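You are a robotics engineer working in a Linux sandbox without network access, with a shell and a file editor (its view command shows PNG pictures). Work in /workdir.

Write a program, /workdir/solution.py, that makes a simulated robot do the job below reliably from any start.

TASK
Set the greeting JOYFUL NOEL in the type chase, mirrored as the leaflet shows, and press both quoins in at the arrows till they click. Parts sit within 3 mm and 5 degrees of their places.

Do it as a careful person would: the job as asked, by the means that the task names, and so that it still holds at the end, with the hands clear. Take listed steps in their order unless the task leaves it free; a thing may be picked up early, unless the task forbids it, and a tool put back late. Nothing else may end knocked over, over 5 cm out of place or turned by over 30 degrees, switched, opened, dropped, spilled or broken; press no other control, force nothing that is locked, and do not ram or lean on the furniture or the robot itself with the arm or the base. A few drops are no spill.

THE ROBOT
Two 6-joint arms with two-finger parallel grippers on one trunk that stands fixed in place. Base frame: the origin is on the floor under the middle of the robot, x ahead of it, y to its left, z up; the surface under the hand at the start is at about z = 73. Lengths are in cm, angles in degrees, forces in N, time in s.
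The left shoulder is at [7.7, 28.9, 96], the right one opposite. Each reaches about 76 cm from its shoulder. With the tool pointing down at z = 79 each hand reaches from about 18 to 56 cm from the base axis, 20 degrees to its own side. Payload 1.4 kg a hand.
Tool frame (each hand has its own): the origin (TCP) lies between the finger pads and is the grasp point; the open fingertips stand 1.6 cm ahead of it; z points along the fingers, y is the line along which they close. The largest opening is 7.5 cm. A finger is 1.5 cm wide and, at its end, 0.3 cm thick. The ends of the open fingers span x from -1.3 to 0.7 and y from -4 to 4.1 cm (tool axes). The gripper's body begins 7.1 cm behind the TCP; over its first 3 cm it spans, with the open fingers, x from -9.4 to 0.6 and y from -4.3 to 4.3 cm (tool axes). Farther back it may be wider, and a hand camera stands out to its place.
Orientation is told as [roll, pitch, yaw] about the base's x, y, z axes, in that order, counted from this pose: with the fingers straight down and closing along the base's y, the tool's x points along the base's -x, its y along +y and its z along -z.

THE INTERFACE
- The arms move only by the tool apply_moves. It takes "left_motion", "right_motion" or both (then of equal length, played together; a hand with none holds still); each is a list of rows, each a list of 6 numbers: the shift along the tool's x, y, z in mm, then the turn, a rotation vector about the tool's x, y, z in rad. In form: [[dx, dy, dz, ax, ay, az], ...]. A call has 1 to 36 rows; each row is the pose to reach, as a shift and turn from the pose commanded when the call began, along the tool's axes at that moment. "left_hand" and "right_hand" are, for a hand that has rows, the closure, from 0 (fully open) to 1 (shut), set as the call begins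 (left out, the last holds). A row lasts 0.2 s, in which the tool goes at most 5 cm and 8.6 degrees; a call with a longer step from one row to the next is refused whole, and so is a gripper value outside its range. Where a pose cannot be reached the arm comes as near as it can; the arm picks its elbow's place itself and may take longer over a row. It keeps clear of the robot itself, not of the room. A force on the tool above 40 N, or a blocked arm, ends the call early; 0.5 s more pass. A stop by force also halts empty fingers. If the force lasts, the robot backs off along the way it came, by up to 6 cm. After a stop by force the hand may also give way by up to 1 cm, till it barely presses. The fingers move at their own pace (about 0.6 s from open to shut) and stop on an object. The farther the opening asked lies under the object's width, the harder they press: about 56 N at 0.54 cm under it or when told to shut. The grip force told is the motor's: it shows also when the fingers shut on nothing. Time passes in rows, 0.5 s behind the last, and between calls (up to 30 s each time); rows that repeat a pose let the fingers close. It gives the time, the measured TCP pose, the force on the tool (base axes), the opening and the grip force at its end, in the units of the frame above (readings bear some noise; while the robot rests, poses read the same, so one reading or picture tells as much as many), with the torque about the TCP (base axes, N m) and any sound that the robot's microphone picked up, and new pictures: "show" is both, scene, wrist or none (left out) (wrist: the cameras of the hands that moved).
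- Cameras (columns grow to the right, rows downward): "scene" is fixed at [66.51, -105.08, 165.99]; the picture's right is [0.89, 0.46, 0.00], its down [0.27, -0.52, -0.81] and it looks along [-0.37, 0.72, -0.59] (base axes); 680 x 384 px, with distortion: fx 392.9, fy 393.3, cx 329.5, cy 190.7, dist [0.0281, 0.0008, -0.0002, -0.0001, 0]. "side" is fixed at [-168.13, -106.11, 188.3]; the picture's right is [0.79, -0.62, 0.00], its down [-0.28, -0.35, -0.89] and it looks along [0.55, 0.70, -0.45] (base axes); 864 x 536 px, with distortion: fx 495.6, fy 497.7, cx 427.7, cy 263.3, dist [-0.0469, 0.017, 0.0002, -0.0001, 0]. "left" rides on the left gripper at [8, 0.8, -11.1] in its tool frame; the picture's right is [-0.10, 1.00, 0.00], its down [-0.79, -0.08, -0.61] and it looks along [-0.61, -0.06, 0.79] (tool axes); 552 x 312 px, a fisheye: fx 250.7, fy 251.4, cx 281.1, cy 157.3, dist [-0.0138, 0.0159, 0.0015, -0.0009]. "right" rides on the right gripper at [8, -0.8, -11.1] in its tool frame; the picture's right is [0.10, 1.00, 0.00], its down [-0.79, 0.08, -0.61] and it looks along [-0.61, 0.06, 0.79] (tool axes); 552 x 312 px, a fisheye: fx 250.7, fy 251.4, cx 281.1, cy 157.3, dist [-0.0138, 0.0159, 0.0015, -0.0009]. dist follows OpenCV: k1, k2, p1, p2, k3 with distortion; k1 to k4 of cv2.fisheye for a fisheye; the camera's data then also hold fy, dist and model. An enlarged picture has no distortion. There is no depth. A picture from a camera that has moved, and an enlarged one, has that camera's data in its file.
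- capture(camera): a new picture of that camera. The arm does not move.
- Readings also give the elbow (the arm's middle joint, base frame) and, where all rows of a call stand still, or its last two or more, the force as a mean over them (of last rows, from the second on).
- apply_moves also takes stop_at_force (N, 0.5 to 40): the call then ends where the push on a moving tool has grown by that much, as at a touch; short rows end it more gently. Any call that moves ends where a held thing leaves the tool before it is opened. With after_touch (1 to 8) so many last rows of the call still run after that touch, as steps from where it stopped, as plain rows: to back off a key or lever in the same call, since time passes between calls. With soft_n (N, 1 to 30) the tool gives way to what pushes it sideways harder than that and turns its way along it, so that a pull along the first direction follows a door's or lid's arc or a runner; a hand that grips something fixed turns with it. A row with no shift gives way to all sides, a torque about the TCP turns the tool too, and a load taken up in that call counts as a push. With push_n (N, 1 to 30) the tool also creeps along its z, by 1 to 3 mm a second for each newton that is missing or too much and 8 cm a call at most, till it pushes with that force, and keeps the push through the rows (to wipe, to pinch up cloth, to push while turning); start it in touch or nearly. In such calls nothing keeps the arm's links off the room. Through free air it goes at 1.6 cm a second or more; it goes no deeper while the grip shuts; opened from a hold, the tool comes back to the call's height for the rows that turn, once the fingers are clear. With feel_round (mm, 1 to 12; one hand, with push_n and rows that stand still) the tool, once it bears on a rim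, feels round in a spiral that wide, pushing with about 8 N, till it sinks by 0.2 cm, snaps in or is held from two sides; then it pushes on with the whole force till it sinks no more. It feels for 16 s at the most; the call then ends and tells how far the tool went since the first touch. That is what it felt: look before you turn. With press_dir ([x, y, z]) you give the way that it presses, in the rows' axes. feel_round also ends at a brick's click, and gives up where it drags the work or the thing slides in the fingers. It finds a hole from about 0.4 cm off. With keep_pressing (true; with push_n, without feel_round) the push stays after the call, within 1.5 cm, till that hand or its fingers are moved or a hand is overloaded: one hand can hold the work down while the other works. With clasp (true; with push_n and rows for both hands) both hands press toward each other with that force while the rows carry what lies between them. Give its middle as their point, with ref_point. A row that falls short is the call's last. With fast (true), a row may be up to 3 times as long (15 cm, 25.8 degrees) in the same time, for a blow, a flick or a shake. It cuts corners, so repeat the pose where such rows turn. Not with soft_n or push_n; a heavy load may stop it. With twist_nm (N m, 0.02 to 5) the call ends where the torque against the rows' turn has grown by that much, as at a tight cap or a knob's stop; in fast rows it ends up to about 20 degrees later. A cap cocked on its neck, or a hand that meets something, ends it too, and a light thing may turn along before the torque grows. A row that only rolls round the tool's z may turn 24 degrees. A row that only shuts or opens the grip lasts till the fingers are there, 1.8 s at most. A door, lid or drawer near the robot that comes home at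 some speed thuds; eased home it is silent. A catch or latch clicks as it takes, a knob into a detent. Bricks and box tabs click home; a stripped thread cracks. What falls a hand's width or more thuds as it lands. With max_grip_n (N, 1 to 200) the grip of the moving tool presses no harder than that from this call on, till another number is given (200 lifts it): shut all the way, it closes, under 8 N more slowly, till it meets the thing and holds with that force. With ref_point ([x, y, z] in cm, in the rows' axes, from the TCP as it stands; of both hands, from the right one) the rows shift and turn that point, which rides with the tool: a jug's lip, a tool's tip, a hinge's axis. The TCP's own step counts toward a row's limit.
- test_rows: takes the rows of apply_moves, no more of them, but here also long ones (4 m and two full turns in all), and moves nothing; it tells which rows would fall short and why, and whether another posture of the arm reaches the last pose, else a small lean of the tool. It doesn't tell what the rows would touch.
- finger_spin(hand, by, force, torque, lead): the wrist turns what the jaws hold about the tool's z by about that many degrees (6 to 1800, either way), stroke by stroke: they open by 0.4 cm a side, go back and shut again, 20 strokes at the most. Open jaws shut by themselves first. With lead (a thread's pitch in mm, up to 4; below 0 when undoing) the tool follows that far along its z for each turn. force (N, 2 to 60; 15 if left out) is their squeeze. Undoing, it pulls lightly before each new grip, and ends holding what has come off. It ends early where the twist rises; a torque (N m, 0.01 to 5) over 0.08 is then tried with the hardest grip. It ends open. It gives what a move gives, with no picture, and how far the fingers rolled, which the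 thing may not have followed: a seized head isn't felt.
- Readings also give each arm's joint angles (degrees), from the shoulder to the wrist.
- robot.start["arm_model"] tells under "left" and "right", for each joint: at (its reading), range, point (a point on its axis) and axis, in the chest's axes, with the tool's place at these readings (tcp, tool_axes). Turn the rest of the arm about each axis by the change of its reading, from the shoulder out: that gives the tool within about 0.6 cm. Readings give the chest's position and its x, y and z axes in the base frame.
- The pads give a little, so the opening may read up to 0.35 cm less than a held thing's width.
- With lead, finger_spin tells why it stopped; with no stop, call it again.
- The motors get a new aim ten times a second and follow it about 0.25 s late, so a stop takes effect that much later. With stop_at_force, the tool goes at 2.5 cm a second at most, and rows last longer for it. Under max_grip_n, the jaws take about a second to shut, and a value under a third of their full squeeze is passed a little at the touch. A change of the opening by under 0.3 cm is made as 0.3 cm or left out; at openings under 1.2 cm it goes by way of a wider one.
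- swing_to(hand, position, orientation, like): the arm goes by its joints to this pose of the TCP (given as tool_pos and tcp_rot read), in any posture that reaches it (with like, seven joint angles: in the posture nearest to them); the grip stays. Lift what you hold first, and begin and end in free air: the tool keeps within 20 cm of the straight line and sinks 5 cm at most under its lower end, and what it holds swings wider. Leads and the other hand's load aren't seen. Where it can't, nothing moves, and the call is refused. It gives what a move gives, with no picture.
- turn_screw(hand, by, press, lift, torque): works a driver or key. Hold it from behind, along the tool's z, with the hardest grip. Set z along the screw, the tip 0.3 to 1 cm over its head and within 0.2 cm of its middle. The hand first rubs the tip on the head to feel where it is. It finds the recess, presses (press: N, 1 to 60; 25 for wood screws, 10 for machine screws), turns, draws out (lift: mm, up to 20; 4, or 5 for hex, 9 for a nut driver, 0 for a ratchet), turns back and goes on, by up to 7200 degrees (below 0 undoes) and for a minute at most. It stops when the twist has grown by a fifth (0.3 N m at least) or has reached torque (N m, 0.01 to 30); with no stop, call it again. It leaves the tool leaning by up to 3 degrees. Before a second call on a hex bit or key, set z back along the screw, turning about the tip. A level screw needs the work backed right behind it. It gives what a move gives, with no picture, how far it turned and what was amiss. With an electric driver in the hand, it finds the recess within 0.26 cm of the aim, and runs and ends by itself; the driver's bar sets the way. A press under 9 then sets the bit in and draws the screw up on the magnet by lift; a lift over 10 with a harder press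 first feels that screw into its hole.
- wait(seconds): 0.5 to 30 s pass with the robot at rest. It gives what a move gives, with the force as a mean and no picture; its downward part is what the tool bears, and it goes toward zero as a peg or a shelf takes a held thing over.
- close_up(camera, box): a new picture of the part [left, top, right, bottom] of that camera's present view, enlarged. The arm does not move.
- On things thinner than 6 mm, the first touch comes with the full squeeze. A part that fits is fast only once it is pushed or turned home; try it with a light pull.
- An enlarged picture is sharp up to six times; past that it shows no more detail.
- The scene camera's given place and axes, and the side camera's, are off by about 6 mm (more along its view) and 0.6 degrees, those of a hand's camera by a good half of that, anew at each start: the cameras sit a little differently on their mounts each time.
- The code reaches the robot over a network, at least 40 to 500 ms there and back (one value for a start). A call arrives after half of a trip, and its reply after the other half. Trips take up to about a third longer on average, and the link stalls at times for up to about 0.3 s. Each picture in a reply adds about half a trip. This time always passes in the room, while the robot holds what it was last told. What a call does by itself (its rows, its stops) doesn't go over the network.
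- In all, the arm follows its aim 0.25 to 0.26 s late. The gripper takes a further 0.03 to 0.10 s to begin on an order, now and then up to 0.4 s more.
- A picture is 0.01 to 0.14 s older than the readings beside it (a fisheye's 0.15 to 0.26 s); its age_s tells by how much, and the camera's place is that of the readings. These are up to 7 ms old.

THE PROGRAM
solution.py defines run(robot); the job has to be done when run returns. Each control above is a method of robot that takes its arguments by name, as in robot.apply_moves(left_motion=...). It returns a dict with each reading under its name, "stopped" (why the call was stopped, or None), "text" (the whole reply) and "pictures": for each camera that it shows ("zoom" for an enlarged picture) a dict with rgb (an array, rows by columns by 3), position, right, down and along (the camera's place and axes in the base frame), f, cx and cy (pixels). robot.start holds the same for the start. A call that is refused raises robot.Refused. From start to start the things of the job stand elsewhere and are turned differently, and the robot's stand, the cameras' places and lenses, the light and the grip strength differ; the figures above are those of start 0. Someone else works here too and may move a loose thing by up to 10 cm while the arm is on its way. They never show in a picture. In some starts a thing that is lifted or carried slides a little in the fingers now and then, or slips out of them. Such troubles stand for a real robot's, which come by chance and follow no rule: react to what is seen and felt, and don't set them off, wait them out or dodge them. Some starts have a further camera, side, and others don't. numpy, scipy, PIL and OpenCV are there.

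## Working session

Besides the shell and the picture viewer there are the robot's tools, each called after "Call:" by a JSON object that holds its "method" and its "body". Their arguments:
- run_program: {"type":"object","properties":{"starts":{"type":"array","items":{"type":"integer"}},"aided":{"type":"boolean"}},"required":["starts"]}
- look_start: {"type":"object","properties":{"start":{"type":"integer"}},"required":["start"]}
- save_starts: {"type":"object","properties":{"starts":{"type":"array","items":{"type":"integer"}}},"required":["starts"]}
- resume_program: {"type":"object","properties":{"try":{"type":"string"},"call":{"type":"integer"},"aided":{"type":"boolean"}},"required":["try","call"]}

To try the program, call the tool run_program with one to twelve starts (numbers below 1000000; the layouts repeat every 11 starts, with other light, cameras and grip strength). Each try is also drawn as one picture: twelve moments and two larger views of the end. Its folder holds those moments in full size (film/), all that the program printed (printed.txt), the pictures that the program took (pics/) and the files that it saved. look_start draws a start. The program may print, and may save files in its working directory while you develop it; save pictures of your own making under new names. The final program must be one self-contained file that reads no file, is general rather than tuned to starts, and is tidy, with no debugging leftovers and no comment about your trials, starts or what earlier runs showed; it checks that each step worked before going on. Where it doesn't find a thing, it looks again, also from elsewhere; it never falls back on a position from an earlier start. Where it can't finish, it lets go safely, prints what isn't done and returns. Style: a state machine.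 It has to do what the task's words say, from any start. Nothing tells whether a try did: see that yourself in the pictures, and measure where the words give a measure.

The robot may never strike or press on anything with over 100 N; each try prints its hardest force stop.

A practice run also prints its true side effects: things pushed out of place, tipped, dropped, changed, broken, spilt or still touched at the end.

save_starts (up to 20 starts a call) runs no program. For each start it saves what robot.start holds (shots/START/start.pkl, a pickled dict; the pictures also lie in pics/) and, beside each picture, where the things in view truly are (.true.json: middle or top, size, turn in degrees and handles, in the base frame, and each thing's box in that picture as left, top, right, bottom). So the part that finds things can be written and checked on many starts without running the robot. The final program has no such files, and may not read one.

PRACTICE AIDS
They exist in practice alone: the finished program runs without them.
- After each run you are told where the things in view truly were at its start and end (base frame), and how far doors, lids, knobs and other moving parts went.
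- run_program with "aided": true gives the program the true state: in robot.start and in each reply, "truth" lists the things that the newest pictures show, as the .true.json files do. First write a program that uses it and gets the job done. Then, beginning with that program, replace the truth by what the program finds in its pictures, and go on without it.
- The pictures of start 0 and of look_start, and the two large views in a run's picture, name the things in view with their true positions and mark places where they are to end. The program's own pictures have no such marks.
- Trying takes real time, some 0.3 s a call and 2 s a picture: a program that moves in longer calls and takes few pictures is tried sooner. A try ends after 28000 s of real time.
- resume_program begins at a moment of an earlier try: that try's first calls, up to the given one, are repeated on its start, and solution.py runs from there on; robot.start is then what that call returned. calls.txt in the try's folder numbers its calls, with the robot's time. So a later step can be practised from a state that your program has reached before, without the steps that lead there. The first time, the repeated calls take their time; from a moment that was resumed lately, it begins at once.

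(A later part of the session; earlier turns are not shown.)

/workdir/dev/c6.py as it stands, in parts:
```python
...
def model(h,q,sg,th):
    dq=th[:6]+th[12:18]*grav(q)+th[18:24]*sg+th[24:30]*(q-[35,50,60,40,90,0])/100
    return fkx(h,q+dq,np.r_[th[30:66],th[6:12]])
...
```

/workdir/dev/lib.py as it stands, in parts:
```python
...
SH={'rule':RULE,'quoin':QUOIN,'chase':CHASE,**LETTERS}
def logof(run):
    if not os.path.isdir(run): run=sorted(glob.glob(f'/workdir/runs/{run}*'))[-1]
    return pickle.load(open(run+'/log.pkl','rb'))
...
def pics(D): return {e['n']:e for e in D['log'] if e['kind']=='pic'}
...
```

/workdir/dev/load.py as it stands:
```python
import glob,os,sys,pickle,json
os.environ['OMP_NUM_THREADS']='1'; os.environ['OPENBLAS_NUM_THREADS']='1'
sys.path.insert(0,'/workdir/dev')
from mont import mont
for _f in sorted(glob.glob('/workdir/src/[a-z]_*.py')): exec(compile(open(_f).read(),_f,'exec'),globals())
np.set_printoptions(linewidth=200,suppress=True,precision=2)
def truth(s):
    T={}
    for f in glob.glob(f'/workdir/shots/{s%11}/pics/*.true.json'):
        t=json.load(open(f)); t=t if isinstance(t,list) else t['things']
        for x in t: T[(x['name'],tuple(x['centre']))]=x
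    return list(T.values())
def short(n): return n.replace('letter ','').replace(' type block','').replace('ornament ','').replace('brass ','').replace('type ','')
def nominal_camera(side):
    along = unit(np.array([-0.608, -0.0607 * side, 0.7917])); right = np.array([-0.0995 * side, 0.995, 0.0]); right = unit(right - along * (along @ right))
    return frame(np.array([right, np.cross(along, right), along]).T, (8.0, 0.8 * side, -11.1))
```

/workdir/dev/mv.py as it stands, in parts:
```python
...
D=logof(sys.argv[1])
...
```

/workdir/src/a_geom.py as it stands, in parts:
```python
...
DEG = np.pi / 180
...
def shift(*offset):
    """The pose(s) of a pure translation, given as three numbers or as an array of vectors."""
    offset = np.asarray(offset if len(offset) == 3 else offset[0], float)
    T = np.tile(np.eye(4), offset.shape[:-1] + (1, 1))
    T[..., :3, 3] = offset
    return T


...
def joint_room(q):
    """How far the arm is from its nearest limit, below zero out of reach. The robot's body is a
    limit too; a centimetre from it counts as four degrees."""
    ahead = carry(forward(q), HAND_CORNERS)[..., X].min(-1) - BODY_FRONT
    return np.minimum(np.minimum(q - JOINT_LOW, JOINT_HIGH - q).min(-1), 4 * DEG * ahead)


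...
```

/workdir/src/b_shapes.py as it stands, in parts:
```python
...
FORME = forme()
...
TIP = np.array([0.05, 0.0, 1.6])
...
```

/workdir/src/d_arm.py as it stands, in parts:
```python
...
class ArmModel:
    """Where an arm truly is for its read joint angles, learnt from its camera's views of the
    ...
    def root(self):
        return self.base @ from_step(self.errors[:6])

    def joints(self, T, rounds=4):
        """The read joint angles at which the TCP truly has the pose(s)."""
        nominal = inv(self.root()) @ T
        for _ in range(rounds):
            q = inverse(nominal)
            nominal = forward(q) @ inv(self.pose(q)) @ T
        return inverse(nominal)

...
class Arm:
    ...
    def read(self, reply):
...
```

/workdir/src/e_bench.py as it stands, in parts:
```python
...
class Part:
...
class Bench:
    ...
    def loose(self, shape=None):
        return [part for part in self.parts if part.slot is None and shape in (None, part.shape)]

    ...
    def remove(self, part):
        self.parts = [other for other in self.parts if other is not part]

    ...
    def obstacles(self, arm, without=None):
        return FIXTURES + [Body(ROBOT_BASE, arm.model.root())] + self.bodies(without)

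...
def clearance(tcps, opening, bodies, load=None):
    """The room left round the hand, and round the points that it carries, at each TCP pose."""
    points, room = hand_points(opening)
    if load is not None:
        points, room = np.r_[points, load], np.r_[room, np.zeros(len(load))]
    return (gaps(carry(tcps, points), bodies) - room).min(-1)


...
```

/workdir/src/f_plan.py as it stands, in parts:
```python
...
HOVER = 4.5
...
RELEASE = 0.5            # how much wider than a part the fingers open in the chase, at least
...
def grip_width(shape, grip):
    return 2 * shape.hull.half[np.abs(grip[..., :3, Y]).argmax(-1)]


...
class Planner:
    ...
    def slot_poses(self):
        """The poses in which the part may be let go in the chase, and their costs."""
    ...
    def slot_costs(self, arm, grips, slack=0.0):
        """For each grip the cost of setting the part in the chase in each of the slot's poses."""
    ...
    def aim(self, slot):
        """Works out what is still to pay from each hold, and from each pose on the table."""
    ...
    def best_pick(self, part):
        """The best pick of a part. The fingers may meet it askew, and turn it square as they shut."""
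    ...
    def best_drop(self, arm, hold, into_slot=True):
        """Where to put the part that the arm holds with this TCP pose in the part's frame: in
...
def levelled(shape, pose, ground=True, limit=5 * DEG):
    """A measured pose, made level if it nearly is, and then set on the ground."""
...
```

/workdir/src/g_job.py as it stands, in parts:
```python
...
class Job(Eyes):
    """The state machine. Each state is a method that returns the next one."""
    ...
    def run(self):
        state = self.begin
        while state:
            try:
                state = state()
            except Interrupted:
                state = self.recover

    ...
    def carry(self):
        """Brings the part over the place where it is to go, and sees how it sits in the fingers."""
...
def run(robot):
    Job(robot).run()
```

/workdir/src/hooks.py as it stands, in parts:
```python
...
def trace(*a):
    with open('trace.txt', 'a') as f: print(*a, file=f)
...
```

```bash
cd /workdir; for s in 121000 231010; do echo == $s; grep -n -B8 -A14 "left the tool" runs/037_start$s/trace.txt | cut -c1-260; done; echo; diff src_bak7/g_job.py src/g_job.py; diff src_bak7/d_arm.py src/d_arm.py; diff src_bak7/f_plan.py src/f_plan.py
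```

```text
== 121000
113-   track #53 J s0.98 v0.64 [-0.03  0.69  0.37 -0.2  -0.55  0.04]
114-   CHECK J [ 0.    0.69  0.33 -0.2  -0.55] lean 0.6
115-ACCEPT t467 #53 
116-INSPECT t467 #53 quoin(3.47,-20.54,0.62|-128 t90) 0.60
117-TAKE t477 #54 quoin(3.47,-20.95,0.69|-129 t91) right 2.4 (3.2,-21.2,0.7 y51 p51 r-0) open 6.0
118-   track #55 quoin s0.62 v1.00 [ 0.18  0.16  0.08 -0.08 -0.09 -0.24]
119-   grip 0.00 -> 3.70 55.9
120-CARRY t494 #55 
121:   INTERRUPTED stopped in row 4 (right hand): the held thing left the tool; the commanded pose is now the measured one open 0.0 (2.5,-18.8,5.0 y34 p43 r22) [ -7.  49.  84.  20. -42. -25.] right joints allow a turn about the tool's z of: [150.0, -90.0] | st
122:   interrupted: stopped in row 4 (right hand): the held thing left the tool; the commanded pose is now the measured one
123-RECOVER t496 #55 
124-DROPPED t497 #55 
125-LOST t497 #55 quoin(2.85,-18.66,7.92|-146 t83) 1.11
126-SEARCH t497 #55 ['quoin']
127-INSPECT t501 #56 quoin(1.52,-21.32,0.90|-137 t90) 0.56
128-TAKE t509 #57 quoin(1.64,-21.30,0.85|-137 t90) right 2.4 (1.4,-21.5,0.9 y43 p50 r-0) open 6.0
129-   track #58 quoin s0.79 v1.00 [ 0.62 -0.37  0.07 -0.05 -0.08 -0.06]
130-   grip 0.00 -> 3.70 55.7
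131-CARRY t525 #58 
132-   held #59 quoin s12.7 [ 0.61  0.22  0.63  0.    0.32 -0.02]
133-   learn #60 r s0.53 v0.56 [-0.37  2.33  2.5   1.54 -0.21 -0.44] -> [-0.2   1.79  2.03  1.55 -0.22 -0.4 ]
134-INSERT t534 #60 quoin(3.66,-7.81,2.05|90 t0) (3.6,-7.9,2.5 y-90 p-40 r-0) cost 0.3
135-   way 2 (3.6,-7.9,3.7 y-90 p-40 r-0)
136-   settle 4 [-2.16 -0.38 -4.55 -0.29  0.28 -0.  ] droop [ 0.02  0.01 -1.23  0.63 -0.55 -0.08]
--
232-   track #84 O s0.73 v0.96 [ 2.02 -3.11 -0.29  0.2   0.01 -0.6 ]
233-   grip 0.00 -> 4.37 55.7
234-   grip 7.20 -> 7.18 0.1
235-INSPECT t870 #84 O(10.86,8.37,0.97|-173 t0) 0.83
236-TAKE t873 #85 O(11.02,8.47,0.98|-173 t0) left 3.7 (10.9,9.1,1.2 y-59 p50 r0) open 4.8 SKEW
237-   track #86 O s0.59 v1.00 [-1.43 -0.79  0.27  0.22  0.37  1.51]
238-   settle 3 [-1.07 -1.53 -2.12 -0.07  0.2  -0.21] droop [ 0.05  0.02 -0.34  0.48 -0.11  0.04]
239-   grip 0.00 -> 2.44 55.9
240:   INTERRUPTED stopped in row 6 (left hand): the held thing left the tool; the commanded pose is now the measured one open 0.0 (10.7,8.9,5.1 y-58 p50 r-0) [-19.  72.  43.  23.  29.  23.] left joints allow a turn about the tool's z of: [90.0, -140.0] | stop
241:   interrupted: stopped in row 6 (left hand): the held thing left the tool; the commanded pose is now the measured one
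242-RECOVER t894 #86 
243-DROPPED t896 #86 
244-LOST t896 #86 O(10.90,8.58,7.60|-148 t0) 0.88
245-SEARCH t896 #86 ['O']
246-TAKE t900 #87 O(11.00,9.64,1.24|28 t0) left 2.8 (10.8,10.0,1.3 y-62 p50 r-0) open 3.8
247-   track #88 O s0.70 v1.00 [ 2.84 -1.69 -0.28 -0.2   0.07  0.21]
248-   grip 0.00 -> 2.48 55.9
249-CARRY t924 #88 
250-   held #89 O s4.6 [ 0.35 -0.26 -0.73 -0.11  1.44 -0.16]
251-INSERT t930 #90 O(-3.66,-1.28,1.80|90 t0) (-3.9,-1.3,1.6 y-0 p51 r0) cost 0.6
252-   way 5 (-4.2,-1.3,3.2 y-0 p41 r0)
253-   settle 2 [-0.97  0.56 -1.1   0.01  0.1   0.18] droop [ 0.1  -0.02 -0.05 -0.12  0.01  0.04]
254-   slide [-3.27 -0.35  2.26  0.47  0.5  -0.31] part z 1.51
255-   grip 3.10 -> 3.11 0.0
== 231010
128-   held #60 quoin s10.3 [ 0.29  0.08  0.45  0.23  0.38 -0.09]
129-PUT_DOWN t505 #60 quoin(-26.00,28.00,-0.10|75 t90) (-25.9,28.2,-0.1 y75 p20 r0) cost 3.4
130-   slide [ 0.18  1.27  6.93  0.31 -0.11 -0.15] part z 0.19
131-   grip 5.30 -> 5.30 0.0
132-TAKE t514 #60 quoin(-25.93,28.11,-0.10|75 t90) left 3.4 (-26.0,27.9,0.0 y75 p-35 r-0) open 6.0
133-   track #61 quoin s0.85 v1.00 [ 2.65 -1.01  0.12  0.16 -0.39 -0.04]
134-   grip 0.00 -> 3.70 56.5
135-CARRY t537 #61 
136:   INTERRUPTED stopped in row 5 (left hand): the held thing left the tool; the commanded pose is now the measured one open 0.0 (-22.2,25.6,5.5 y57 p-28 r-11) [  1.  28. 124.  34.  30. -50.] left joints allow a turn about the tool's z of: [180.0, -60.0] | s
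137:   interrupted: stopped in row 5 (left hand): the held thing left the tool; the commanded pose is now the measured one
138-RECOVER t540 #61 
139-DROPPED t541 #61 
140-LOST t541 #61 quoin(-22.29,25.73,8.49|57 t83) 0.93
141-SEARCH t541 #61 ['quoin']
142-INSPECT t545 #62 quoin(-23.71,28.71,-0.01|52 t91) 0.59
143-TAKE t554 #63 quoin(-23.51,28.62,-0.14|53 t91) left 3.4 (-23.6,28.5,-0.0 y53 p-36 r-0) open 6.0
144-   track #64 quoin s0.81 v1.00 [-2.41  0.92  0.3   0.04 -0.31  0.13]
145-   grip 0.00 -> 3.70 55.9
146-CARRY t570 #64 
147-   held #65 quoin s11.7 [ 1.21 -0.21 -1.01  0.02 -2.31 -0.08]
148-PUT_DOWN t578 #65 quoin(-21.50,-20.00,0.38|-60 t5) (-21.4,-20.1,0.2 y-60 p48 r0) cost 1.9
149-   slide [ 0.28 -2.91  4.91 -0.57 -0.3  -0.06] part z 0.48
150-   grip 5.30 -> 5.30 0.0
151-TAKE t587 #65 quoin(-21.44,-20.32,0.35|-60 t0) right 1.7 (-21.5,-20.3,0.7 y-60 p-30 r-0) open 6.0

7c7
< PRESS_FORCES = (12, 19, 26, 33, 38)
---
> PRESS_FORCES, PRESS_OPENING = (12, 17, 22, 28, 34), 0.7
264c264,266
<             self.see_hold()
---
>             if not self.see_hold() and self.drop.into_slot and self.picks < MOST_PICKS / 2:
>                 self.setbacks += 1
>                 return self.carry
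276a279
>         """Measures the hold; false where the part doesn't show square between the fingers."""
282a286
>         return fit.score > 2.5
311a316
>         opening = self.planner.release(arm, self.hold)
313c318
<         self.let_go(grip_width(shape, self.hold) + RELEASE)
---
>         self.let_go(opening)
340c345,346
<         """Presses on the middle of the part's top: a quoin harder and harder till it clicks."""
---
>         """Presses on the middle of the part's top: a quoin harder and harder till it clicks. The
>         fingertips stand a little apart, so that the quoin can't tip over on its narrow foot."""
344c350
<         top[Y] = min(top[Y], self.slot.pose[Y, 3]) - (0.15, 0.35, 0.0)[self.presses % 3]
---
>         top[Y] = min(top[Y], self.slot.pose[Y, 3]) + (0, -0.25, 0.2)[self.presses % 3]
346c352
<         _, arm, tcp = self.planner.best_poke(part, top, (0, 0, -max(forces)))
---
>         _, arm, tcp = self.planner.best_poke(part, top, (0, 0, -max(forces)), PRESS_OPENING)
349c355
<         self.travel(arm, arm.model.joints(above(tcp, 2.5)), 0)
---
>         self.travel(arm, arm.model.joints(above(tcp, 2.5)), PRESS_OPENING)
390c396
<             return self.press if proud < 0.9 and lean < 15 * DEG else self.reject
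---
>             return self.press if proud < (0.4 if self.presses else 0.6) and lean < 15 * DEG else self.reject
100,101c100,102
<         heard = [line for line in reply.get("text", "").splitlines() if line.startswith("heard")]
<         self.clicks += any(sound in line for line in heard for sound in ("snap", "click"))
---
>         """Counts the clicks of quoins that go home, less the pops of those that come loose again."""
>         heard = " ".join(line for line in reply.get("text", "").splitlines() if line.startswith("heard"))
>         self.clicks += heard.count("snap") + heard.count("click") - heard.count("pop")
6c6
< RELEASE = 0.5            # how much wider than a part the fingers open in the chase
---
> RELEASE = 0.5            # how much wider than a part the fingers open in the chase, at least
119c119,120
<         return poses.reshape(-1, 4, 4), np.repeat(0.5 * heights, len(spins))
---
>         costs = 0.5 * heights + 4 * np.maximum(heights - 0.5, 0)
>         return poses.reshape(-1, 4, 4), np.repeat(costs, len(spins))
253,255c254,263
<     def best_poke(self, part, point, force):
<         """The arm and TCP pose with which shut fingertips best stand at the point, beside or on
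<         a part, and push with that force."""
---
>     def release(self, arm, hold):
>         """The opening with which to let go in the chase: wide where there is room, lest a finger
>         drag the part up again."""
>         openings = grip_width(self.slot.shape, hold) + np.array([1.6, 1.1, RELEASE])
>         room = np.array([clearance(arm.tcp, opening, self.bench.obstacles(arm)) for opening in openings])
>         return openings[np.argmax(room > min(room[-1], 0) - 0.02)]
> 
>     def best_poke(self, part, point, force, opening=0.0):
>         """The arm and TCP pose with which the fingertips best stand at the point, beside or on a
>         part, and push with that force."""
264c272
<             room = clearance(tcps, 0, self.bench.obstacles(arm, part))
---
>             room = clearance(tcps, opening, self.bench.obstacles(arm, part))
```

```bash
cd /workdir; grep -n "quoin\|INTERRUPTED\|^LOST\|^RECOVER\|^DROPPED\|SOUND\|grip " runs/037_start220009/trace.txt | tail -45 | cut -c1-300
```

```text
132:INSPECT t525 #56 quoin(10.37,-9.13,0.82|156 t90) 0.58
133:TAKE t540 #57 quoin(10.56,-9.13,0.76|156 t90) right 6.8 (10.2,-9.0,0.8 y-24 p45 r0) open 6.0
134:   track #58 quoin s0.76 v0.70 [ 0.19  1.63 -0.77 -0.64 -0.58 -0.26]
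135:   grip 0.00 -> 3.70 54.9
137:   held #59 quoin s12.6 [ 0.75  0.21  0.81  0.02 -0.81 -0.09]
138:PUT_DOWN t568 #59 quoin(-21.50,-4.00,0.38|-45 t5) (-21.4,-4.1,0.7 y135 p-41 r-0) cost 4.7
140:   grip 5.30 -> 5.30 0.0
141:TAKE t576 #59 quoin(-21.47,-4.10,0.35|-45 t0) right 4.4 (-21.5,-4.1,1.0 y45 p30 r0) open 3.8
142:   track #60 quoin s0.81 v1.00 [ 2.28  1.01 -2.11 -0.05  0.05 -0.7 ]
143:   grip 0.00 -> 1.48 55.1
144:   INTERRUPTED stopped in row 5 (right hand): the held thing left the tool; the commanded pose is now the measured one open 0.0 (-21.3,-4.1,5.2 y45 p30 r0) [ 40.  18. 129.   6.  -1.  -3.] right joints allow a turn about the tool's z of: [120.0, -120.0] | stopped in row 5 (right hand): the held t
146:RECOVER t593 #60 
147:DROPPED t595 #60 
148:LOST t595 #60 quoin(-21.28,-3.92,7.69|-45 t0) 0.89
149:SEARCH t595 #60 ['quoin']
150:INSPECT t599 #61 quoin(-23.13,-5.29,0.99|139 t167) 0.52
151:TAKE t606 #62 quoin(-23.26,-4.90,0.22|138 t0) right 4.4 (-23.3,-4.9,0.9 y48 p30 r0) open 3.8
152:   track #63 quoin s0.75 v1.00 [ 1.1  -0.63 -2.82  0.02  0.09 -0.38]
153:   grip 0.00 -> 1.48 55.0
155:   INTERRUPTED stopped in row 7 (right hand): the held thing left the tool; the commanded pose is now the measured one open 0.0 (-0.3,-5.8,5.6 y9 p29 r0) [26. 51. 72. 31. 10. 16.] right joints allow a turn about the tool's z of: [100.0, -140.0] | stopped in row 7 (right hand): the held thing lef
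157:RECOVER t623 #63 
158:DROPPED t625 #63 
159:LOST t625 #63 quoin(-0.18,-5.79,7.93|99 t1) 1.02
160:SEARCH t625 #63 ['quoin']
161:INSPECT t637 #65 quoin(-9.45,-4.57,1.87|58 t90) 0.64
163:TAKE t646 #66 quoin(-9.44,-4.52,1.99|-98 t90) right 5.5 (-9.6,-4.5,1.2 y-12 p55 r-0) open 3.8
164:   track #67 quoin s0.39 v1.00 [ 4.42  0.5  -5.97  1.4  11.02  3.4 ]
165:INSPECT t653 #67 quoin(-9.44,-4.52,1.99|-98 t90) 0.64
167:TAKE t658 #68 quoin(-9.43,-4.63,2.00|-100 t90) right 5.5 (-9.6,-4.6,1.3 y-13 p55 r-0) open 3.8
168:   track #69 quoin s0.43 v1.00 [ 1.81  1.68 -6.39  2.1  11.22 -1.27]
169:INSPECT t664 #69 quoin(-9.43,-4.63,2.00|-100 t90) 0.67
171:TAKE t669 #70 quoin(-9.38,-4.64,1.95|-82 t90) right 5.5 (-9.5,-4.6,1.2 y-13 p55 r-0) open 3.8
172:   track #71 quoin s0.48 v1.00 [ 2.27  1.67 -7.44  2.28 11.58 -1.24]
173:   grip 0.00 -> 1.52 55.5
175:   held #72 quoin s4.7 [-0.95  0.11  0.14 -0.02 -1.38  0.02]
176:PUT_DOWN t690 #72 quoin(-21.50,-20.00,0.35|30 t0) (-21.1,-20.7,0.7 y120 p-36 r-0) cost 4.4
178:   grip 3.10 -> 3.12 0.0
179:TAKE t698 #72 quoin(-21.66,-19.98,0.35|30 t0) right 4.4 (-21.7,-19.9,1.0 y-60 p30 r-0) open 3.8
180:   track #73 quoin s0.79 v1.00 [ 1.26  2.15 -3.04  0.06  0.11 -0.06]
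181:   grip 0.00 -> 1.50 55.2
182:   INTERRUPTED stopped in row 4 (right hand): the held thing left the tool; the commanded pose is now the measured one open 0.0 (-21.6,-19.8,5.0 y-60 p30 r-0) [ 27.  17. 129.  35.  32.  88.] right joints allow a turn about the tool's z of: [20.0, -220.0] | stopped in row 4 (right hand): the held
184:RECOVER t716 #73 
185:DROPPED t717 #73 
186:LOST t717 #73 quoin(-21.63,-19.87,7.44|30 t0) 0.89
187:SEARCH t717 #73 ['quoin']
```

```bash
cd /workdir; cat dev/lib.py; cat src/e_bench.py; sed -n 1,12p runs/037_start220009/trace.txt | cut -c1-900
```

```text
exec(open('/workdir/dev/load.py').read())
import time

def cam(p): return frame(Rotation.from_matrix(np.array([p['right'],p['down'],p['along']]).T).as_matrix(),p['position'])
def draw(v,fits,k=1.8):
    im=np.clip(v.colour*k,0,255).astype(np.uint8)
    for f in fits:
        for u in edge_marks(v,f.shape,f.pose,(),3).pixels: im[int(round(u[1])),int(round(u[0]))]=(0,255,0)
        u=v.pixels(f.pose[:3,3]); cv2.putText(im,'%s %.2f'%(f.shape.name,f.score),(int(u[0]),int(u[1])),0,.5,(255,255,0),1)
    return im
YC={0:-7,1:-2,2:-2,3:3,4:-2,5:-7,6:3,7:8,8:8,9:-2,10:-7}
def views(run):
    D=pickle.load(open(run+'/log.pkl','rb')); M={}
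    for n,a in D['arms'].items():
        m=ArmModel(a['base']); m.errors=a['errors']; M[n]=(m,a['mount'])
    return [View(e['pic'],M[e['arm']][0].pose(e['q'])@M[e['arm']][1],moved(inv(M[e['arm']][1]),hand_bodies(e['opening']))) for e in D['log'] if e['kind']=='pic' and e['pic']['f']<500],M,D
def rundir(s): return f'runs/012_start{s}' if s!=2 else 'runs/011_start2'
def truths(s,yc=None): return [(short(t['name']).upper(),np.array(t['centre'])-[54.7,YC[s%11] if yc is None else yc,73.9],t['yaw'],t['tilt']) for t in truth(s) if 'chase' not in t['name']]
def judge(shape,pose,T):
    c=carry(pose,shape.hull.middle); t=min(T,key=lambda t:np.linalg.norm(t[1]-c)); e=c-t[1]
    tilt=np.degrees(np.arccos(np.clip(pose[2,2],-1,1))); yaw=np.degrees(np.arctan2(pose[1,0],pose[0,0]))
    if shape is RULE: yaw-=90
    per=180 if shape.two_way else 360; dy=(yaw-t[2]+per/2)%per-per/2 if t[3]<45 else 0
    return t,e,dy,tilt-t[3],shape.name.upper()==t[0] and np.linalg.norm(e)<1.5 and abs(dy)<12 and abs(tilt-t[3])<15
SH={'rule':RULE,'quoin':QUOIN,'chase':CHASE,**LETTERS}
def logof(run):
    if not os.path.isdir(run): run=sorted(glob.glob(f'/workdir/runs/{run}*'))[-1]
    return pickle.load(open(run+'/log.pkl','rb'))
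def viewof(e):
    return View(dict(e['pic'],rgb=cv2.imdecode(e['png'],1)),e['eye'],moved(inv(e['mount']),hand_bodies(e['opening'])))
def pics(D): return {e['n']:e for e in D['log'] if e['kind']=='pic'}
def save(ims,cols=3,name='/workdir/dev/m.png'):
    h=max(i.shape[0] for i in ims); w=max(i.shape[1] for i in ims); cols=min(cols,len(ims)); rows=-(-len(ims)//cols); M=np.zeros((rows*h,cols*w,3),np.uint8)
    for k,i in enumerate(ims): M[k//cols*h:k//cols*h+i.shape[0],k%cols*w:k%cols*w+i.shape[1]]=i
    if os.path.exists(name): os.remove(name)
    cv2.imwrite(name,M[...,::-1])
def scatter(sets,title,xl,yl,size=(330,230)):
    im=np.full((size[1],size[0],3),255,np.uint8); f=lambda x,y:(int((x-xl[0])/(xl[1]-xl[0])*size[0]),int((yl[1]-np.clip(y,*yl))/(yl[1]-yl[0])*(size[1]-1)))
    for y in np.linspace(*yl,5): cv2.line(im,f(xl[0],y),f(xl[1],y),(200,200,200))
    cv2.line(im,f(0,yl[0]),f(0,yl[1]),(200,200,200)); cv2.rectangle(im,(0,0),size,(0,0,0))
    for xs,ys,col in sets:
        for x,y in zip(xs,ys): cv2.circle(im,f(x,y),3,col,-1)
    cv2.putText(im,title+' x%s y%s'%(xl,yl),(3,12),0,.38,(0,0,0)); return im

# ----------------------------------------------------------------------------------- the bench

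BARS = [Body(solid, np.eye(4)) for solid in CHASE.solids]
FURNITURE = BARS + [Body(solid, np.eye(4)) for solid in CLEATS] + [Body(LEAFLET, LEAFLET_POSE)]
FIXTURES = FURNITURE + [Body(solid, np.eye(4)) for solid in (TABLE, SLAB, CHASE_BED)]
ROBOT_BASE = cuboid((-25, BODY_FRONT - 2), (-75, 75), (-18, -9))


class Part:
    def __init__(self, shape, pose, certainty, legible=True):
        self.shape, self.pose, self.certainty, self.legible = shape, pose, certainty, legible
        self.slot, self.inspected, self.failures = None, False, 0

    @property
    def doubtful(self):
        return self.shape is QUOIN or self.certainty < 0.6 or not self.legible

    def gap(self, point):
        return gaps(np.array([point]), [Body(self.shape.hull, self.pose)])[0]


class Bench:
    """The parts that have been seen and are not in a hand."""

    def __init__(self):
        self.parts = []

    def loose(self, shape=None):
        return [part for part in self.parts if part.slot is None and shape in (None, part.shape)]

    def astray(self, shape):
        """A loose part of that shape that lies in or on the chase, if there is one."""
        return next((part for part in self.loose(shape) if over_chase(part.pose[:3, 3])), None)

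    def missing(self):
        return Counter(slot.shape for slot in FORME) - Counter(part.shape for part in self.parts)

    def remove(self, part):
        self.parts = [other for other in self.parts if other is not part]

    def bodies(self, without=None):
        return [Body(part.shape.hull, part.pose) for part in self.parts if part is not without]

    def obstacles(self, arm, without=None):
        return FIXTURES + [Body(ROBOT_BASE, arm.model.root())] + self.bodies(without)

    def update(self, view, chosen=None):
        """Follows the chosen part and the loose ones that should show in full, and enters new ones."""
        known, fits = [part for part in self.parts if part.slot], []
        for part in self.loose():
            others = self.bodies(part) + BARS
            exposed = part is chosen or exposure(view, part.shape, part.pose, others) > 0.85
            if exposed and scale_at(view, part.pose) > 10:
                fit = track(view, part.shape, part.pose, others)
                if fit.score > GOOD_FIT:
                    fits.append(fit)
                elif fit.score < 0.15:
                    part.certainty *= 0.3
                if fit.score > 0.8 and (part.shape.printed or part.inspected):
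                    known.append(part)
        self.parts = [part for part in self.parts if part.slot or part.certainty > 0.12]
        for fit in fits + find_parts(view, lambda point: all(part.gap(point) > 0.8 for part in known)):
            self.note(view, fit)

    def seek_blank(self, view, shape, middle):
        """Enters a part of that shape where one lies near the middle with its face hidden."""
        fit = find_blank(view, shape, middle, FURNITURE + self.bodies())
        if fit and fit.score > 0.55:
            self.parts.append(Part(shape, fit.pose, 0.3, legible=False))

    def note(self, view, fit):
        """Enters a fit unless a surer one has shown a part in its place."""
        new = Part(fit.shape, fit.pose, credit(fit) * fit.in_view * min(scale_at(view, fit.pose) / 25, 1.5) ** 0.5)
        rivals = [old for old in self.parts if min(old.gap(new.pose[:3, 3]), new.gap(old.pose[:3, 3])) < 0.4]
        if all(old.slot is None and old.certainty < new.certainty for old in rivals):
            same = [old for old in rivals if old.shape is new.shape]
            if same:
                same[0].pose, same[0].certainty, new = new.pose, new.certainty, same[0]
            self.parts = [old for old in self.parts if old not in rivals] + [new]


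def gaps(points, bodies):
    """The distance from each point to the nearest body's box, below zero inside it."""
    least = np.full(points.shape[:-1], 20.0)
    if not least.size:
        return least
    flat = points.reshape(-1, 3)
    low, high = flat.min(0) - 6, flat.max(0) + 6
    for solid, pose in bodies:
        corners = carry(pose, solid.corners)
        if (corners.max(0) > low).all() and (corners.min(0) < high).all():
            beyond = np.abs((flat - carry(pose, solid.middle)) @ pose[:3, :3]) - solid.half
            gap = np.linalg.norm(np.maximum(beyond, 0), axis=1) + np.minimum(beyond.max(1), 0)
            least = np.minimum(least, gap.reshape(least.shape))
    return least


def hand_points(opening):
    """Points on the hand, in the TCP's frame, and the room that each needs round it."""
    points = list(HAND_BULK)
    for z in (1.6, 1.0, 0.3, -0.5, -1.5, -3.1, -4.6):
        front, thick = (np.interp(-z, -FINGER[:, 0], FINGER[:, k]) for k in (1, 2))
        room = 0.1 + 0.05 * (TIP[Z] - z)
        for x in np.linspace(FINGER_BACK, front, 3 if z > 0 else 5):
            points += [((x, side * (opening / 2 + y), z), room) for side in (1, -1) for y in (0, thick)]
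    return tuple(map(np.array, zip(*points)))


def shape_points(shape):
    return grid(*[np.linspace(-h, h, 2 + int(h)) for h in shape.half])


def clearance(tcps, opening, bodies, load=None):
    """The room left round the hand, and round the points that it carries, at each TCP pose."""
    points, room = hand_points(opening)
    if load is not None:
        points, room = np.r_[points, load], np.r_[room, np.zeros(len(load))]
    return (gaps(carry(tcps, points), bodies) - room).min(-1)


def raised(q, height):
    """The joint angles with the hand that much higher, and nearer where its reach needs that."""
    tcp = forward(q)
    inward = -unit(tcp[:3, 3] * (1, 1, 0))
    qs = inverse(shift(UP * height + np.arange(0, 13, 2)[:, None] * inward) @ tcp)
    return np.clip(qs[np.argmax(joint_room(qs) > 0)], JOINT_LOW, JOINT_HIGH)


def route(arm, goal, bodies, opening, load=None):
    """Waypoints from where the arm is to the goal's joint angles that keep clear of the bodies."""
    def room(waypoints):
        qs = np.concatenate([np.linspace(a, b, 2 + int(np.abs(b - a).max() / (2.5 * DEG)))
                             for a, b in zip([arm.q] + waypoints, waypoints)])
        return clearance(arm.model.pose(qs), opening, bodies, load).min()

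    need = min(1.2, clearance(arm.model.pose(np.array([arm.q, goal])), opening, bodies, load).min() - 0.1)
    routes = [[goal]]
    for height in (2, 5, 9, 14):
        ends = [raised(q, height) for q in (arm.q, goal)]
        middle = (ends[0] + ends[1]) / 2
        routes += [[raised((arm.q + goal) / 2, height), goal], ends + [goal],
                   [ends[0], raised(middle, height), ends[1], goal]]
    return next((r for r in routes if room(r) > need), None) or max(routes, key=room)


def viewpoints(arm, target, bodies):
    """Joint angles from which the camera faces the target, each with its line of sight."""
    yaw, pitch, reach = grid(np.arange(0, 360, 15) * DEG, np.arange(-35, 56, 10) * DEG,
                             (18, 21, 24, 28, 32)).T
    attitude, ray = tool_attitude(yaw, pitch), np.array([-np.sin(15 * DEG), 0, np.cos(15 * DEG)])
    sights = carry(attitude, ray) * reach[:, None]
    tcps = shift(target - sights - carry(attitude, arm.mount[:3, 3])) @ attitude
    qs = arm.model.joints(tcps)
    good = (joint_room(qs) > 0) & (unit(sights)[:, Z] < -0.4)
    good[good] = clearance(tcps[good], MAX_OPENING, bodies) > 1.5
    good &= carry(tcps, TIP)[:, Z] > 5
    return qs[good], sights[good]


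def viewpoint(arm, target, bodies, bearings=None, slant=25 * DEG, reach=27):
    """The cost and joint angles of the viewpoint nearest to a view of one of these bearings, that
    slant and that reach."""
    qs, sights = viewpoints(arm, target, bodies)
    if not len(qs):
        return np.inf, None
    if bearings is None:
        off = np.arccos(-unit(sights)[:, Z]) - slant
    else:
        wanted = carry(turn(Z, bearings) @ turn(Y, -slant), -UP)
        off = np.arccos(np.clip(unit(sights) @ wanted.T, -1, 1)).min(1)
    costs = (off / (15 * DEG)) ** 2 + ((np.linalg.norm(sights, axis=1) - reach) / 5) ** 2
    costs += 0.4 * np.abs(qs - arm.q).max(1)
    return costs.min(), qs[costs.argmin()]
BEGIN t0 #0 
GET_READY t8 #0 
SURVEY t90 #14 
SEARCH t155 #26 []
CHOOSE t155 #26 U(11.59,4.49,1.05|-115 t0)0.78 quoin(10.37,-9.13,0.82|156 t90)0.58 L(-10.75,3.60,1.00|68 t1)0.75 O(-15.79,-23.40,0.93|-68 t22)0.71 star(-12.16,-35.00,1.08|-110 t91)0.42 F(-0.39,-24.44,0.97|151 t0)0.62 O(13.27,-26.02,1.02|-166 t0)0.53 quoin(13.06,-17.02,0.82|-3 t90)0.62 E(-14.39,9.41,0.96|-166 t1)0.67 star(-15.97,22.40,0.83|-154 t26)0.71 L(-14.46,31.21,0.96|11 t1)0.63 N(-1.24,17.43,0.91|30 t2)0.68 Y(0.60,28.47,1.04|-164 t1)0.76 rule(7.74,20.18,1.07|-22 t1)0.70 J(-9.66,21.87,1.09|8 t1)0.71
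TAKE t155 #26 L(-14.46,31.21,0.96|11 t1) left 2.1 (-14.3,30.6,0.7 y89 p25 r1) open 6.0 SKEW
   track #27 L s0.94 v1.00 [ 1.13  3.77  0.71  0.8   0.53 -0.06]
   grip 0.00 -> 2.51 55.4
CARRY t174 #27 
   held #28 L s7.8 [-1.18 -0.24  0.8  -0.1  -0.08  0.57]
   learn #29 l s0.80 v0.38 [-0.88 -1.31 -0.16  0.15  0.21 -0.1 ] -> [-0.68 -0.28  0.49  0.01  0.21 -0.11]
INSERT t182 #29 L(3.66,6.52,1.55|-90 t0) (3.0,6.5,1.3 y0 p25 r-0) cost 0.0
```

```bash
cd /workdir; cat > dev/p3.py <<'E'
# p3.py RUN PIC : chain for the quoin from the bench as it was at that picture
exec(open('/workdir/dev/lib.py').read())
def att(T):
    return '(%.1f,%.1f,%.1f y%.0f p%.0f r%.0f)' % (*carry(T, TIP), np.degrees(np.arctan2(-T[0, 1], T[1, 1])), np.degrees(np.arctan2(-T[2, 0], -T[2, 2])), np.degrees(np.arcsin(T[2, 1])))
def desc(p): return '%s(%.1f,%.1f|%.0f t%.0f)'%(p.shape.name,*p.pose[:2,3],np.degrees(np.arctan2(-p.pose[0,1],p.pose[1,1])),np.degrees(np.arccos(p.pose[2,2].clip(-1,1))))
def setup(run,n):
    s=int(run.split('start')[1])%11; D=logof(run)
    class R: start=pickle.load(open(f'/workdir/shots/{s}/start.pkl','rb'))
    j=Job(R)
    for a in j.arms: d=D['arms'][a.name]; a.model=ArmModel(d['base']); a.model.errors=d['errors']; a.mount=d['mount']
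    done=0
    for name,pose,c,inslot in pics(D)[n]['parts']:
        p=Part(SH[name],pose,c); j.bench.parts.append(p)
        if inslot: p.slot=min(FORME,key=lambda s:np.linalg.norm(s.pose[:3,3]-pose[:3,3])); done+=1
    return j,FORME[done]
def chain(j,slot,verbose=False):
    P=j.planner; P.aim(slot); out=[]
    if verbose:
        g=P.grips
        for a in j.arms:
            some=np.isfinite(g.costs)&(g.poses[...,Z,Z]<-0.4); c=P.slot_costs(a,g.poses[some]); tot=c.min(-1)+g.costs[some]; poses=P.slot_poses()[0]
            seen=set()
            for k in np.argsort(tot):
                if not np.isfinite(tot[k]): break
                T=poses[c[k].argmin()]@g.poses[some][k]; key=att(T).split(' y')[1]
                if key not in seen: seen.add(key); print('  ',a.name,att(T),'z%.2f'%poses[c[k].argmin()][2,3],'slot %.2f hold %.2f'%(c[k].min(),g.costs[some][k]))
    for k in range(6):
        pk=min([P.best_pick(p) for p in j.bench.loose(slot.shape)],key=lambda p:p.cost); part=pk.part
        if pk.arm is None: out.append('NOPICK'); break
        j.bench.remove(part); d=P.best_drop(pk.arm,pk.hold); j.bench.parts.append(part)
        out.append('%s %s %.1f w%.1f %s -> %s z%.2f'%(desc(part),pk.arm.name[0],pk.cost,grip_width(part.shape,pk.hold),att(part.pose@pk.grip),'NODROP' if d.pose is None else att(d.pose@pk.hold),d.pose[2,3]))
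        if d.pose is None or d.into_slot: break
        part.pose=levelled(part.shape,d.pose,True,15*DEG)
    return out
if __name__=='__main__':
    j,slot=setup(sys.argv[1],int(sys.argv[2])); print(*chain(j,slot,True),sep='\n')
E
python dev/p3.py 037_start220009 57
```

```text
   left (3.4,-7.8,3.4 y-0 p50 r0) z2.80 slot 3.21 hold 0.74
   left (3.6,-7.8,3.5 y-0 p55 r0) z3.05 slot 4.23 hold 0.47
   left (3.3,-7.8,3.6 y-0 p60 r0) z3.05 slot 4.16 hold 0.61
   right (3.6,-7.8,3.5 y-0 p30 r0) z2.80 slot 2.50 hold 0.88
   right (3.2,-7.8,3.3 y-0 p25 r0) z2.80 slot 2.67 hold 0.74
   right (3.6,-7.8,3.5 y-0 p35 r0) z2.80 slot 2.59 hold 0.87
   right (3.5,-7.8,3.5 y-0 p40 r0) z2.80 slot 2.72 hold 0.83
   right (3.4,-7.8,3.4 y-0 p45 r0) z2.80 slot 2.88 hold 0.76
   right (3.4,-7.8,3.4 y-0 p50 r0) z2.80 slot 3.04 hold 0.74
   right (3.6,-7.8,3.5 y-0 p55 r0) z3.05 slot 4.23 hold 0.47
   right (3.3,-7.8,3.6 y-0 p60 r0) z3.05 slot 4.16 hold 0.61
quoin(10.4,-9.1|156 t90) r 6.8 w3.8 (10.0,-9.0,0.9 y-24 p45 r0) -> (-21.5,-4.0,0.7 y135 p-40 r0) z0.38
quoin(-21.5,-4.0|-45 t0) r 4.4 w1.6 (-21.5,-4.0,1.0 y45 p30 r0) -> (3.6,-7.8,3.2 y-0 p30 r0) z2.55
```

```bash
cd /workdir; cat > /tmp/t.py <<'E'
import sys; sys.argv=['x']
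__name__='lib'
exec(open('/workdir/dev/p3.py').read())
for run,n in (('037_start220009',57),('034_start100109',57),('037_start121000',54)):
  j,slot=setup(run,n); P=j.planner; P.aim(slot); g=P.grips; print(run,slot.shape.name)
  for a in j.arms:
    print(a.name,'root',a.model.root()[:3,3].round(1))
    some=np.isfinite(g.costs)&(g.poses[...,Z,Z]<-0.4)&(g.widths[:,None,None]>3)
    G=g.poses[some]; poses,_=P.slot_poses(); T=poses@G[:,None]
    qs=a.model.joints(np.stack([T,shift(0,0,HOVER)@T]),rounds=2); jr=joint_room(qs).min(0)/DEG
    room=np.minimum(*[clearance(T,3.8+m,j.bench.obstacles(a)) for m in (0,RELEASE)])
    yaw=np.degrees(np.arctan2(-T[...,0,1],T[...,1,1])).round(); pit=np.degrees(np.arctan2(-T[...,2,0],-T[...,2,2])).round()
    for y in (-90,90):
        print('  y',y,' '.join('p%d:j%.0f,r%.2f'%(p,jr[(yaw==y)&(pit==p)].max(),room[(yaw==y)&(pit==p)&(T[...,2,3]<99)].max()) for p in range(-60,61,10) if ((yaw==y)&(pit==p)).any() and jr[(yaw==y)&(pit==p)].max()>-15))
E
python /tmp/t.py
```

```text
037_start220009 quoin
left root [-48.4  31.7  22. ]
  y -90 
  y 90 
right root [-49.9 -28.3  21.5]
  y -90 p-60:j-4,r-0.73 p-50:j-3,r0.65 p-40:j-8,r0.96
  y 90 p60:j1,r0.65
034_start100109 J
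left root [-48.4  31.3  21.8]
  y -90 p60:j-3,r-0.82
  y 90 
right root [-50.1 -28.1  21.6]
  y -90 p-50:j-14,r-0.35
  y 90 p50:j-9,r0.31 p60:j6,r-0.20
037_start121000 quoin
left root [-49.1  36.8  21.4]
  y -90 
  y 90 
right root [-48.4 -23.2  21.5]
  y -90 p-60:j3,r-0.85 p-50:j9,r-0.00 p-40:j11,r0.94 p-30:j10,r0.90 p-20:j6,r1.00 p-10:j-4,r0.85
  y 90 p30:j0,r0.86 p40:j9,r0.96 p50:j13,r1.02 p60:j14,r-0.12
```

```bash
cd /workdir; grep -n "JOINT_\|def joint_room" -A1 src/a_geom.py | head -40; cat > /tmp/t.py <<'E'
import sys; sys.argv=['x']
__name__='lib'
exec(open('/workdir/dev/p3.py').read())
for run,n in (('037_start220009',57),):
  j,slot=setup(run,n); P=j.planner; P.aim(slot); g=P.grips; print(run,slot.shape.name)
  for a in j.arms:
    print(a.name,'root',a.model.root()[:3,3].round(1))
    some=np.isfinite(g.costs)&(g.poses[...,Z,Z]<-0.4)&(g.widths[:,None,None]>3)
    G=g.poses[some]; poses,_=P.slot_poses(); T=poses@G[:,None]
    qs=a.model.joints(np.stack([T,shift(0,0,HOVER)@T]),rounds=2); jr=joint_room(qs).min(0)/DEG
    room=np.minimum(*[clearance(T,3.8+m,j.bench.obstacles(a)) for m in (0,RELEASE)])
    yaw=np.degrees(np.arctan2(-T[...,0,1],T[...,1,1])).round(); pit=np.degrees(np.arctan2(-T[...,2,0],-T[...,2,2])).round()
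    for y in (-90,90):
      for p in range(-65,66,5):
        m=(yaw==y)&(pit==p)&(room>-0.1)
        if m.any() and jr[m].max()>-12:
            k=np.unravel_index(np.where(m,jr,-99).argmax(),jr.shape); print('  ',att(T[k]),'z%.2f'%poses[k[1]][2,3],'room %.2f jr %.1f'%(room[k],jr[k]),(qs[0][k]/DEG).round(),(qs[1][k]/DEG).round())
E
python /tmp/t.py; for r in runs/037_*; do python - $r <<'E'
import pickle,sys,numpy as np
D=pickle.load(open(sys.argv[1]+'/log.pkl','rb')); a=D['arms']['right']; L=open(sys.argv[1]+'/trace.txt').read().splitlines()
i=[k for k,l in enumerate(L) if l.startswith('INSERT') and 'quoin(3.66' in l]
print(sys.argv[1],int(sys.argv[1].split('start')[1])%11,(a['base'][:3,3]+a['errors'][:3]).round(1), L[i[0]][15:] if i else '', [l.split()[5] for l in L[:i[0]] if l.startswith('TAKE')][-1] if i else '')
E
done
```

```text
107:JOINT_LOW = np.array([-100, -40, 31, -75, -78, -108]) * DEG
108:JOINT_HIGH = np.array([100, 105, 150, 78, 78, 108]) * DEG
109:JOINT_SPRING = np.array([80, 80, 80, 10, 10, 10.0])                    # N m / rad
110:JOINT_FRICTION = np.array([0.11, 0.4, 0.12, 0.13, 0.12, 0.09]) * DEG   # lag behind the command
111-DOWNWARD = turn(Y, np.pi)
--
145:def joint_room(q):
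146-    """How far the arm is from its nearest limit, below zero out of reach. The robot's body is a
--
149:    return np.minimum(np.minimum(q - JOINT_LOW, JOINT_HIGH - q).min(-1), 4 * DEG * ahead)
150-
037_start220009 quoin
left root [-48.4  31.7  22. ]
right root [-49.9 -28.3  21.5]
   (3.7,-6.9,3.2 y-90 p-50 r0) z3.05 room 0.07 jr -2.7 [  6.  87.  28.  62. -48. 100.] [  6.  81.  29.  67. -48.  99.]
   (3.7,-7.5,2.2 y-90 p-45 r0) z2.30 room 0.02 jr -4.7 [  6.  87.  26.  64. -43.  99.] [  6.  82.  26.  69. -43.  99.]
   (3.7,-7.7,2.1 y-90 p-40 r0) z2.80 room 0.06 jr -9.8 [  7.  86.  25.  67. -38.  99.] [  7.  83.  21.  74. -38.  99.]
   (3.7,-7.4,2.1 y90 p55 r0) z2.05 room -0.07 jr -9.3 [ 10.  81.  30.  60. -52. -73.] [ 10.  80.  22.  69. -52. -73.]
   (3.7,-7.1,2.8 y90 p60 r0) z2.80 room -0.05 jr -1.3 [  9.  79.  35.  56. -57. -73.] [  9.  76.  30.  64. -57. -73.]
runs/037_start121000 0 [-48.4 -23.2  21.5]  quoin(3.66,-7.81,2.05|90 t0) (3.6,-7.9,2.5 y-90 p-40 r-0) cost 0.3 right
runs/037_start132001 1 [-48.4 -28.2  21.7]  quoin(3.66,-7.81,2.05|90 t0) (3.7,-7.9,2.3 y90 p54 r-0) cost 0.6 right
runs/037_start143002 2 [-49.2 -28.1  21.8]  quoin(3.66,-7.81,1.80|90 t0) (3.6,-7.8,2.2 y-89 p-39 r0) cost 0.4 right
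runs/037_start154003 3 [-50.  -32.7  21.9]  quoin(3.66,-7.81,2.30|90 t0) (3.7,-8.1,2.6 y90 p60 r1) cost 1.1 right
runs/037_start165004 4 [-46.8 -27.7  21.4]  quoin(3.66,-7.81,2.30|90 t0) (3.6,-8.0,2.6 y-90 p-40 r-0) cost 0.5 right
runs/037_start176005 5 [-47.5 -22.5  22.1]  quoin(3.66,-7.81,2.05|90 t0) (3.7,-7.7,2.4 y90 p54 r0) cost 0.5 right
runs/037_start187006 6 [-48.3 -33.4  21.8]  quoin(3.66,-7.81,2.05|90 t0) (3.7,-7.8,2.4 y90 p55 r-0) cost 0.6 right
runs/037_start198007 7 [-49.7 -37.6  21.5]  quoin(3.66,-7.81,2.05|90 t0) (3.7,-8.1,2.6 y90 p59 r1) cost 0.9 right
runs/037_start209008 8 [-47.9 -38.4  22. ]  quoin(3.66,-7.81,1.80|90 t0) (3.6,-7.8,2.1 y-90 p-40 r0) cost 0.5 right
runs/037_start220009 9 [-49.9 -28.3  21.5]  
runs/037_start231010 10 [-48.1 -22.7  21.7]  quoin(3.66,-7.81,2.05|-90 t0) (3.7,-7.5,2.0 y-90 p-29 r-0) cost 0.3 right
```

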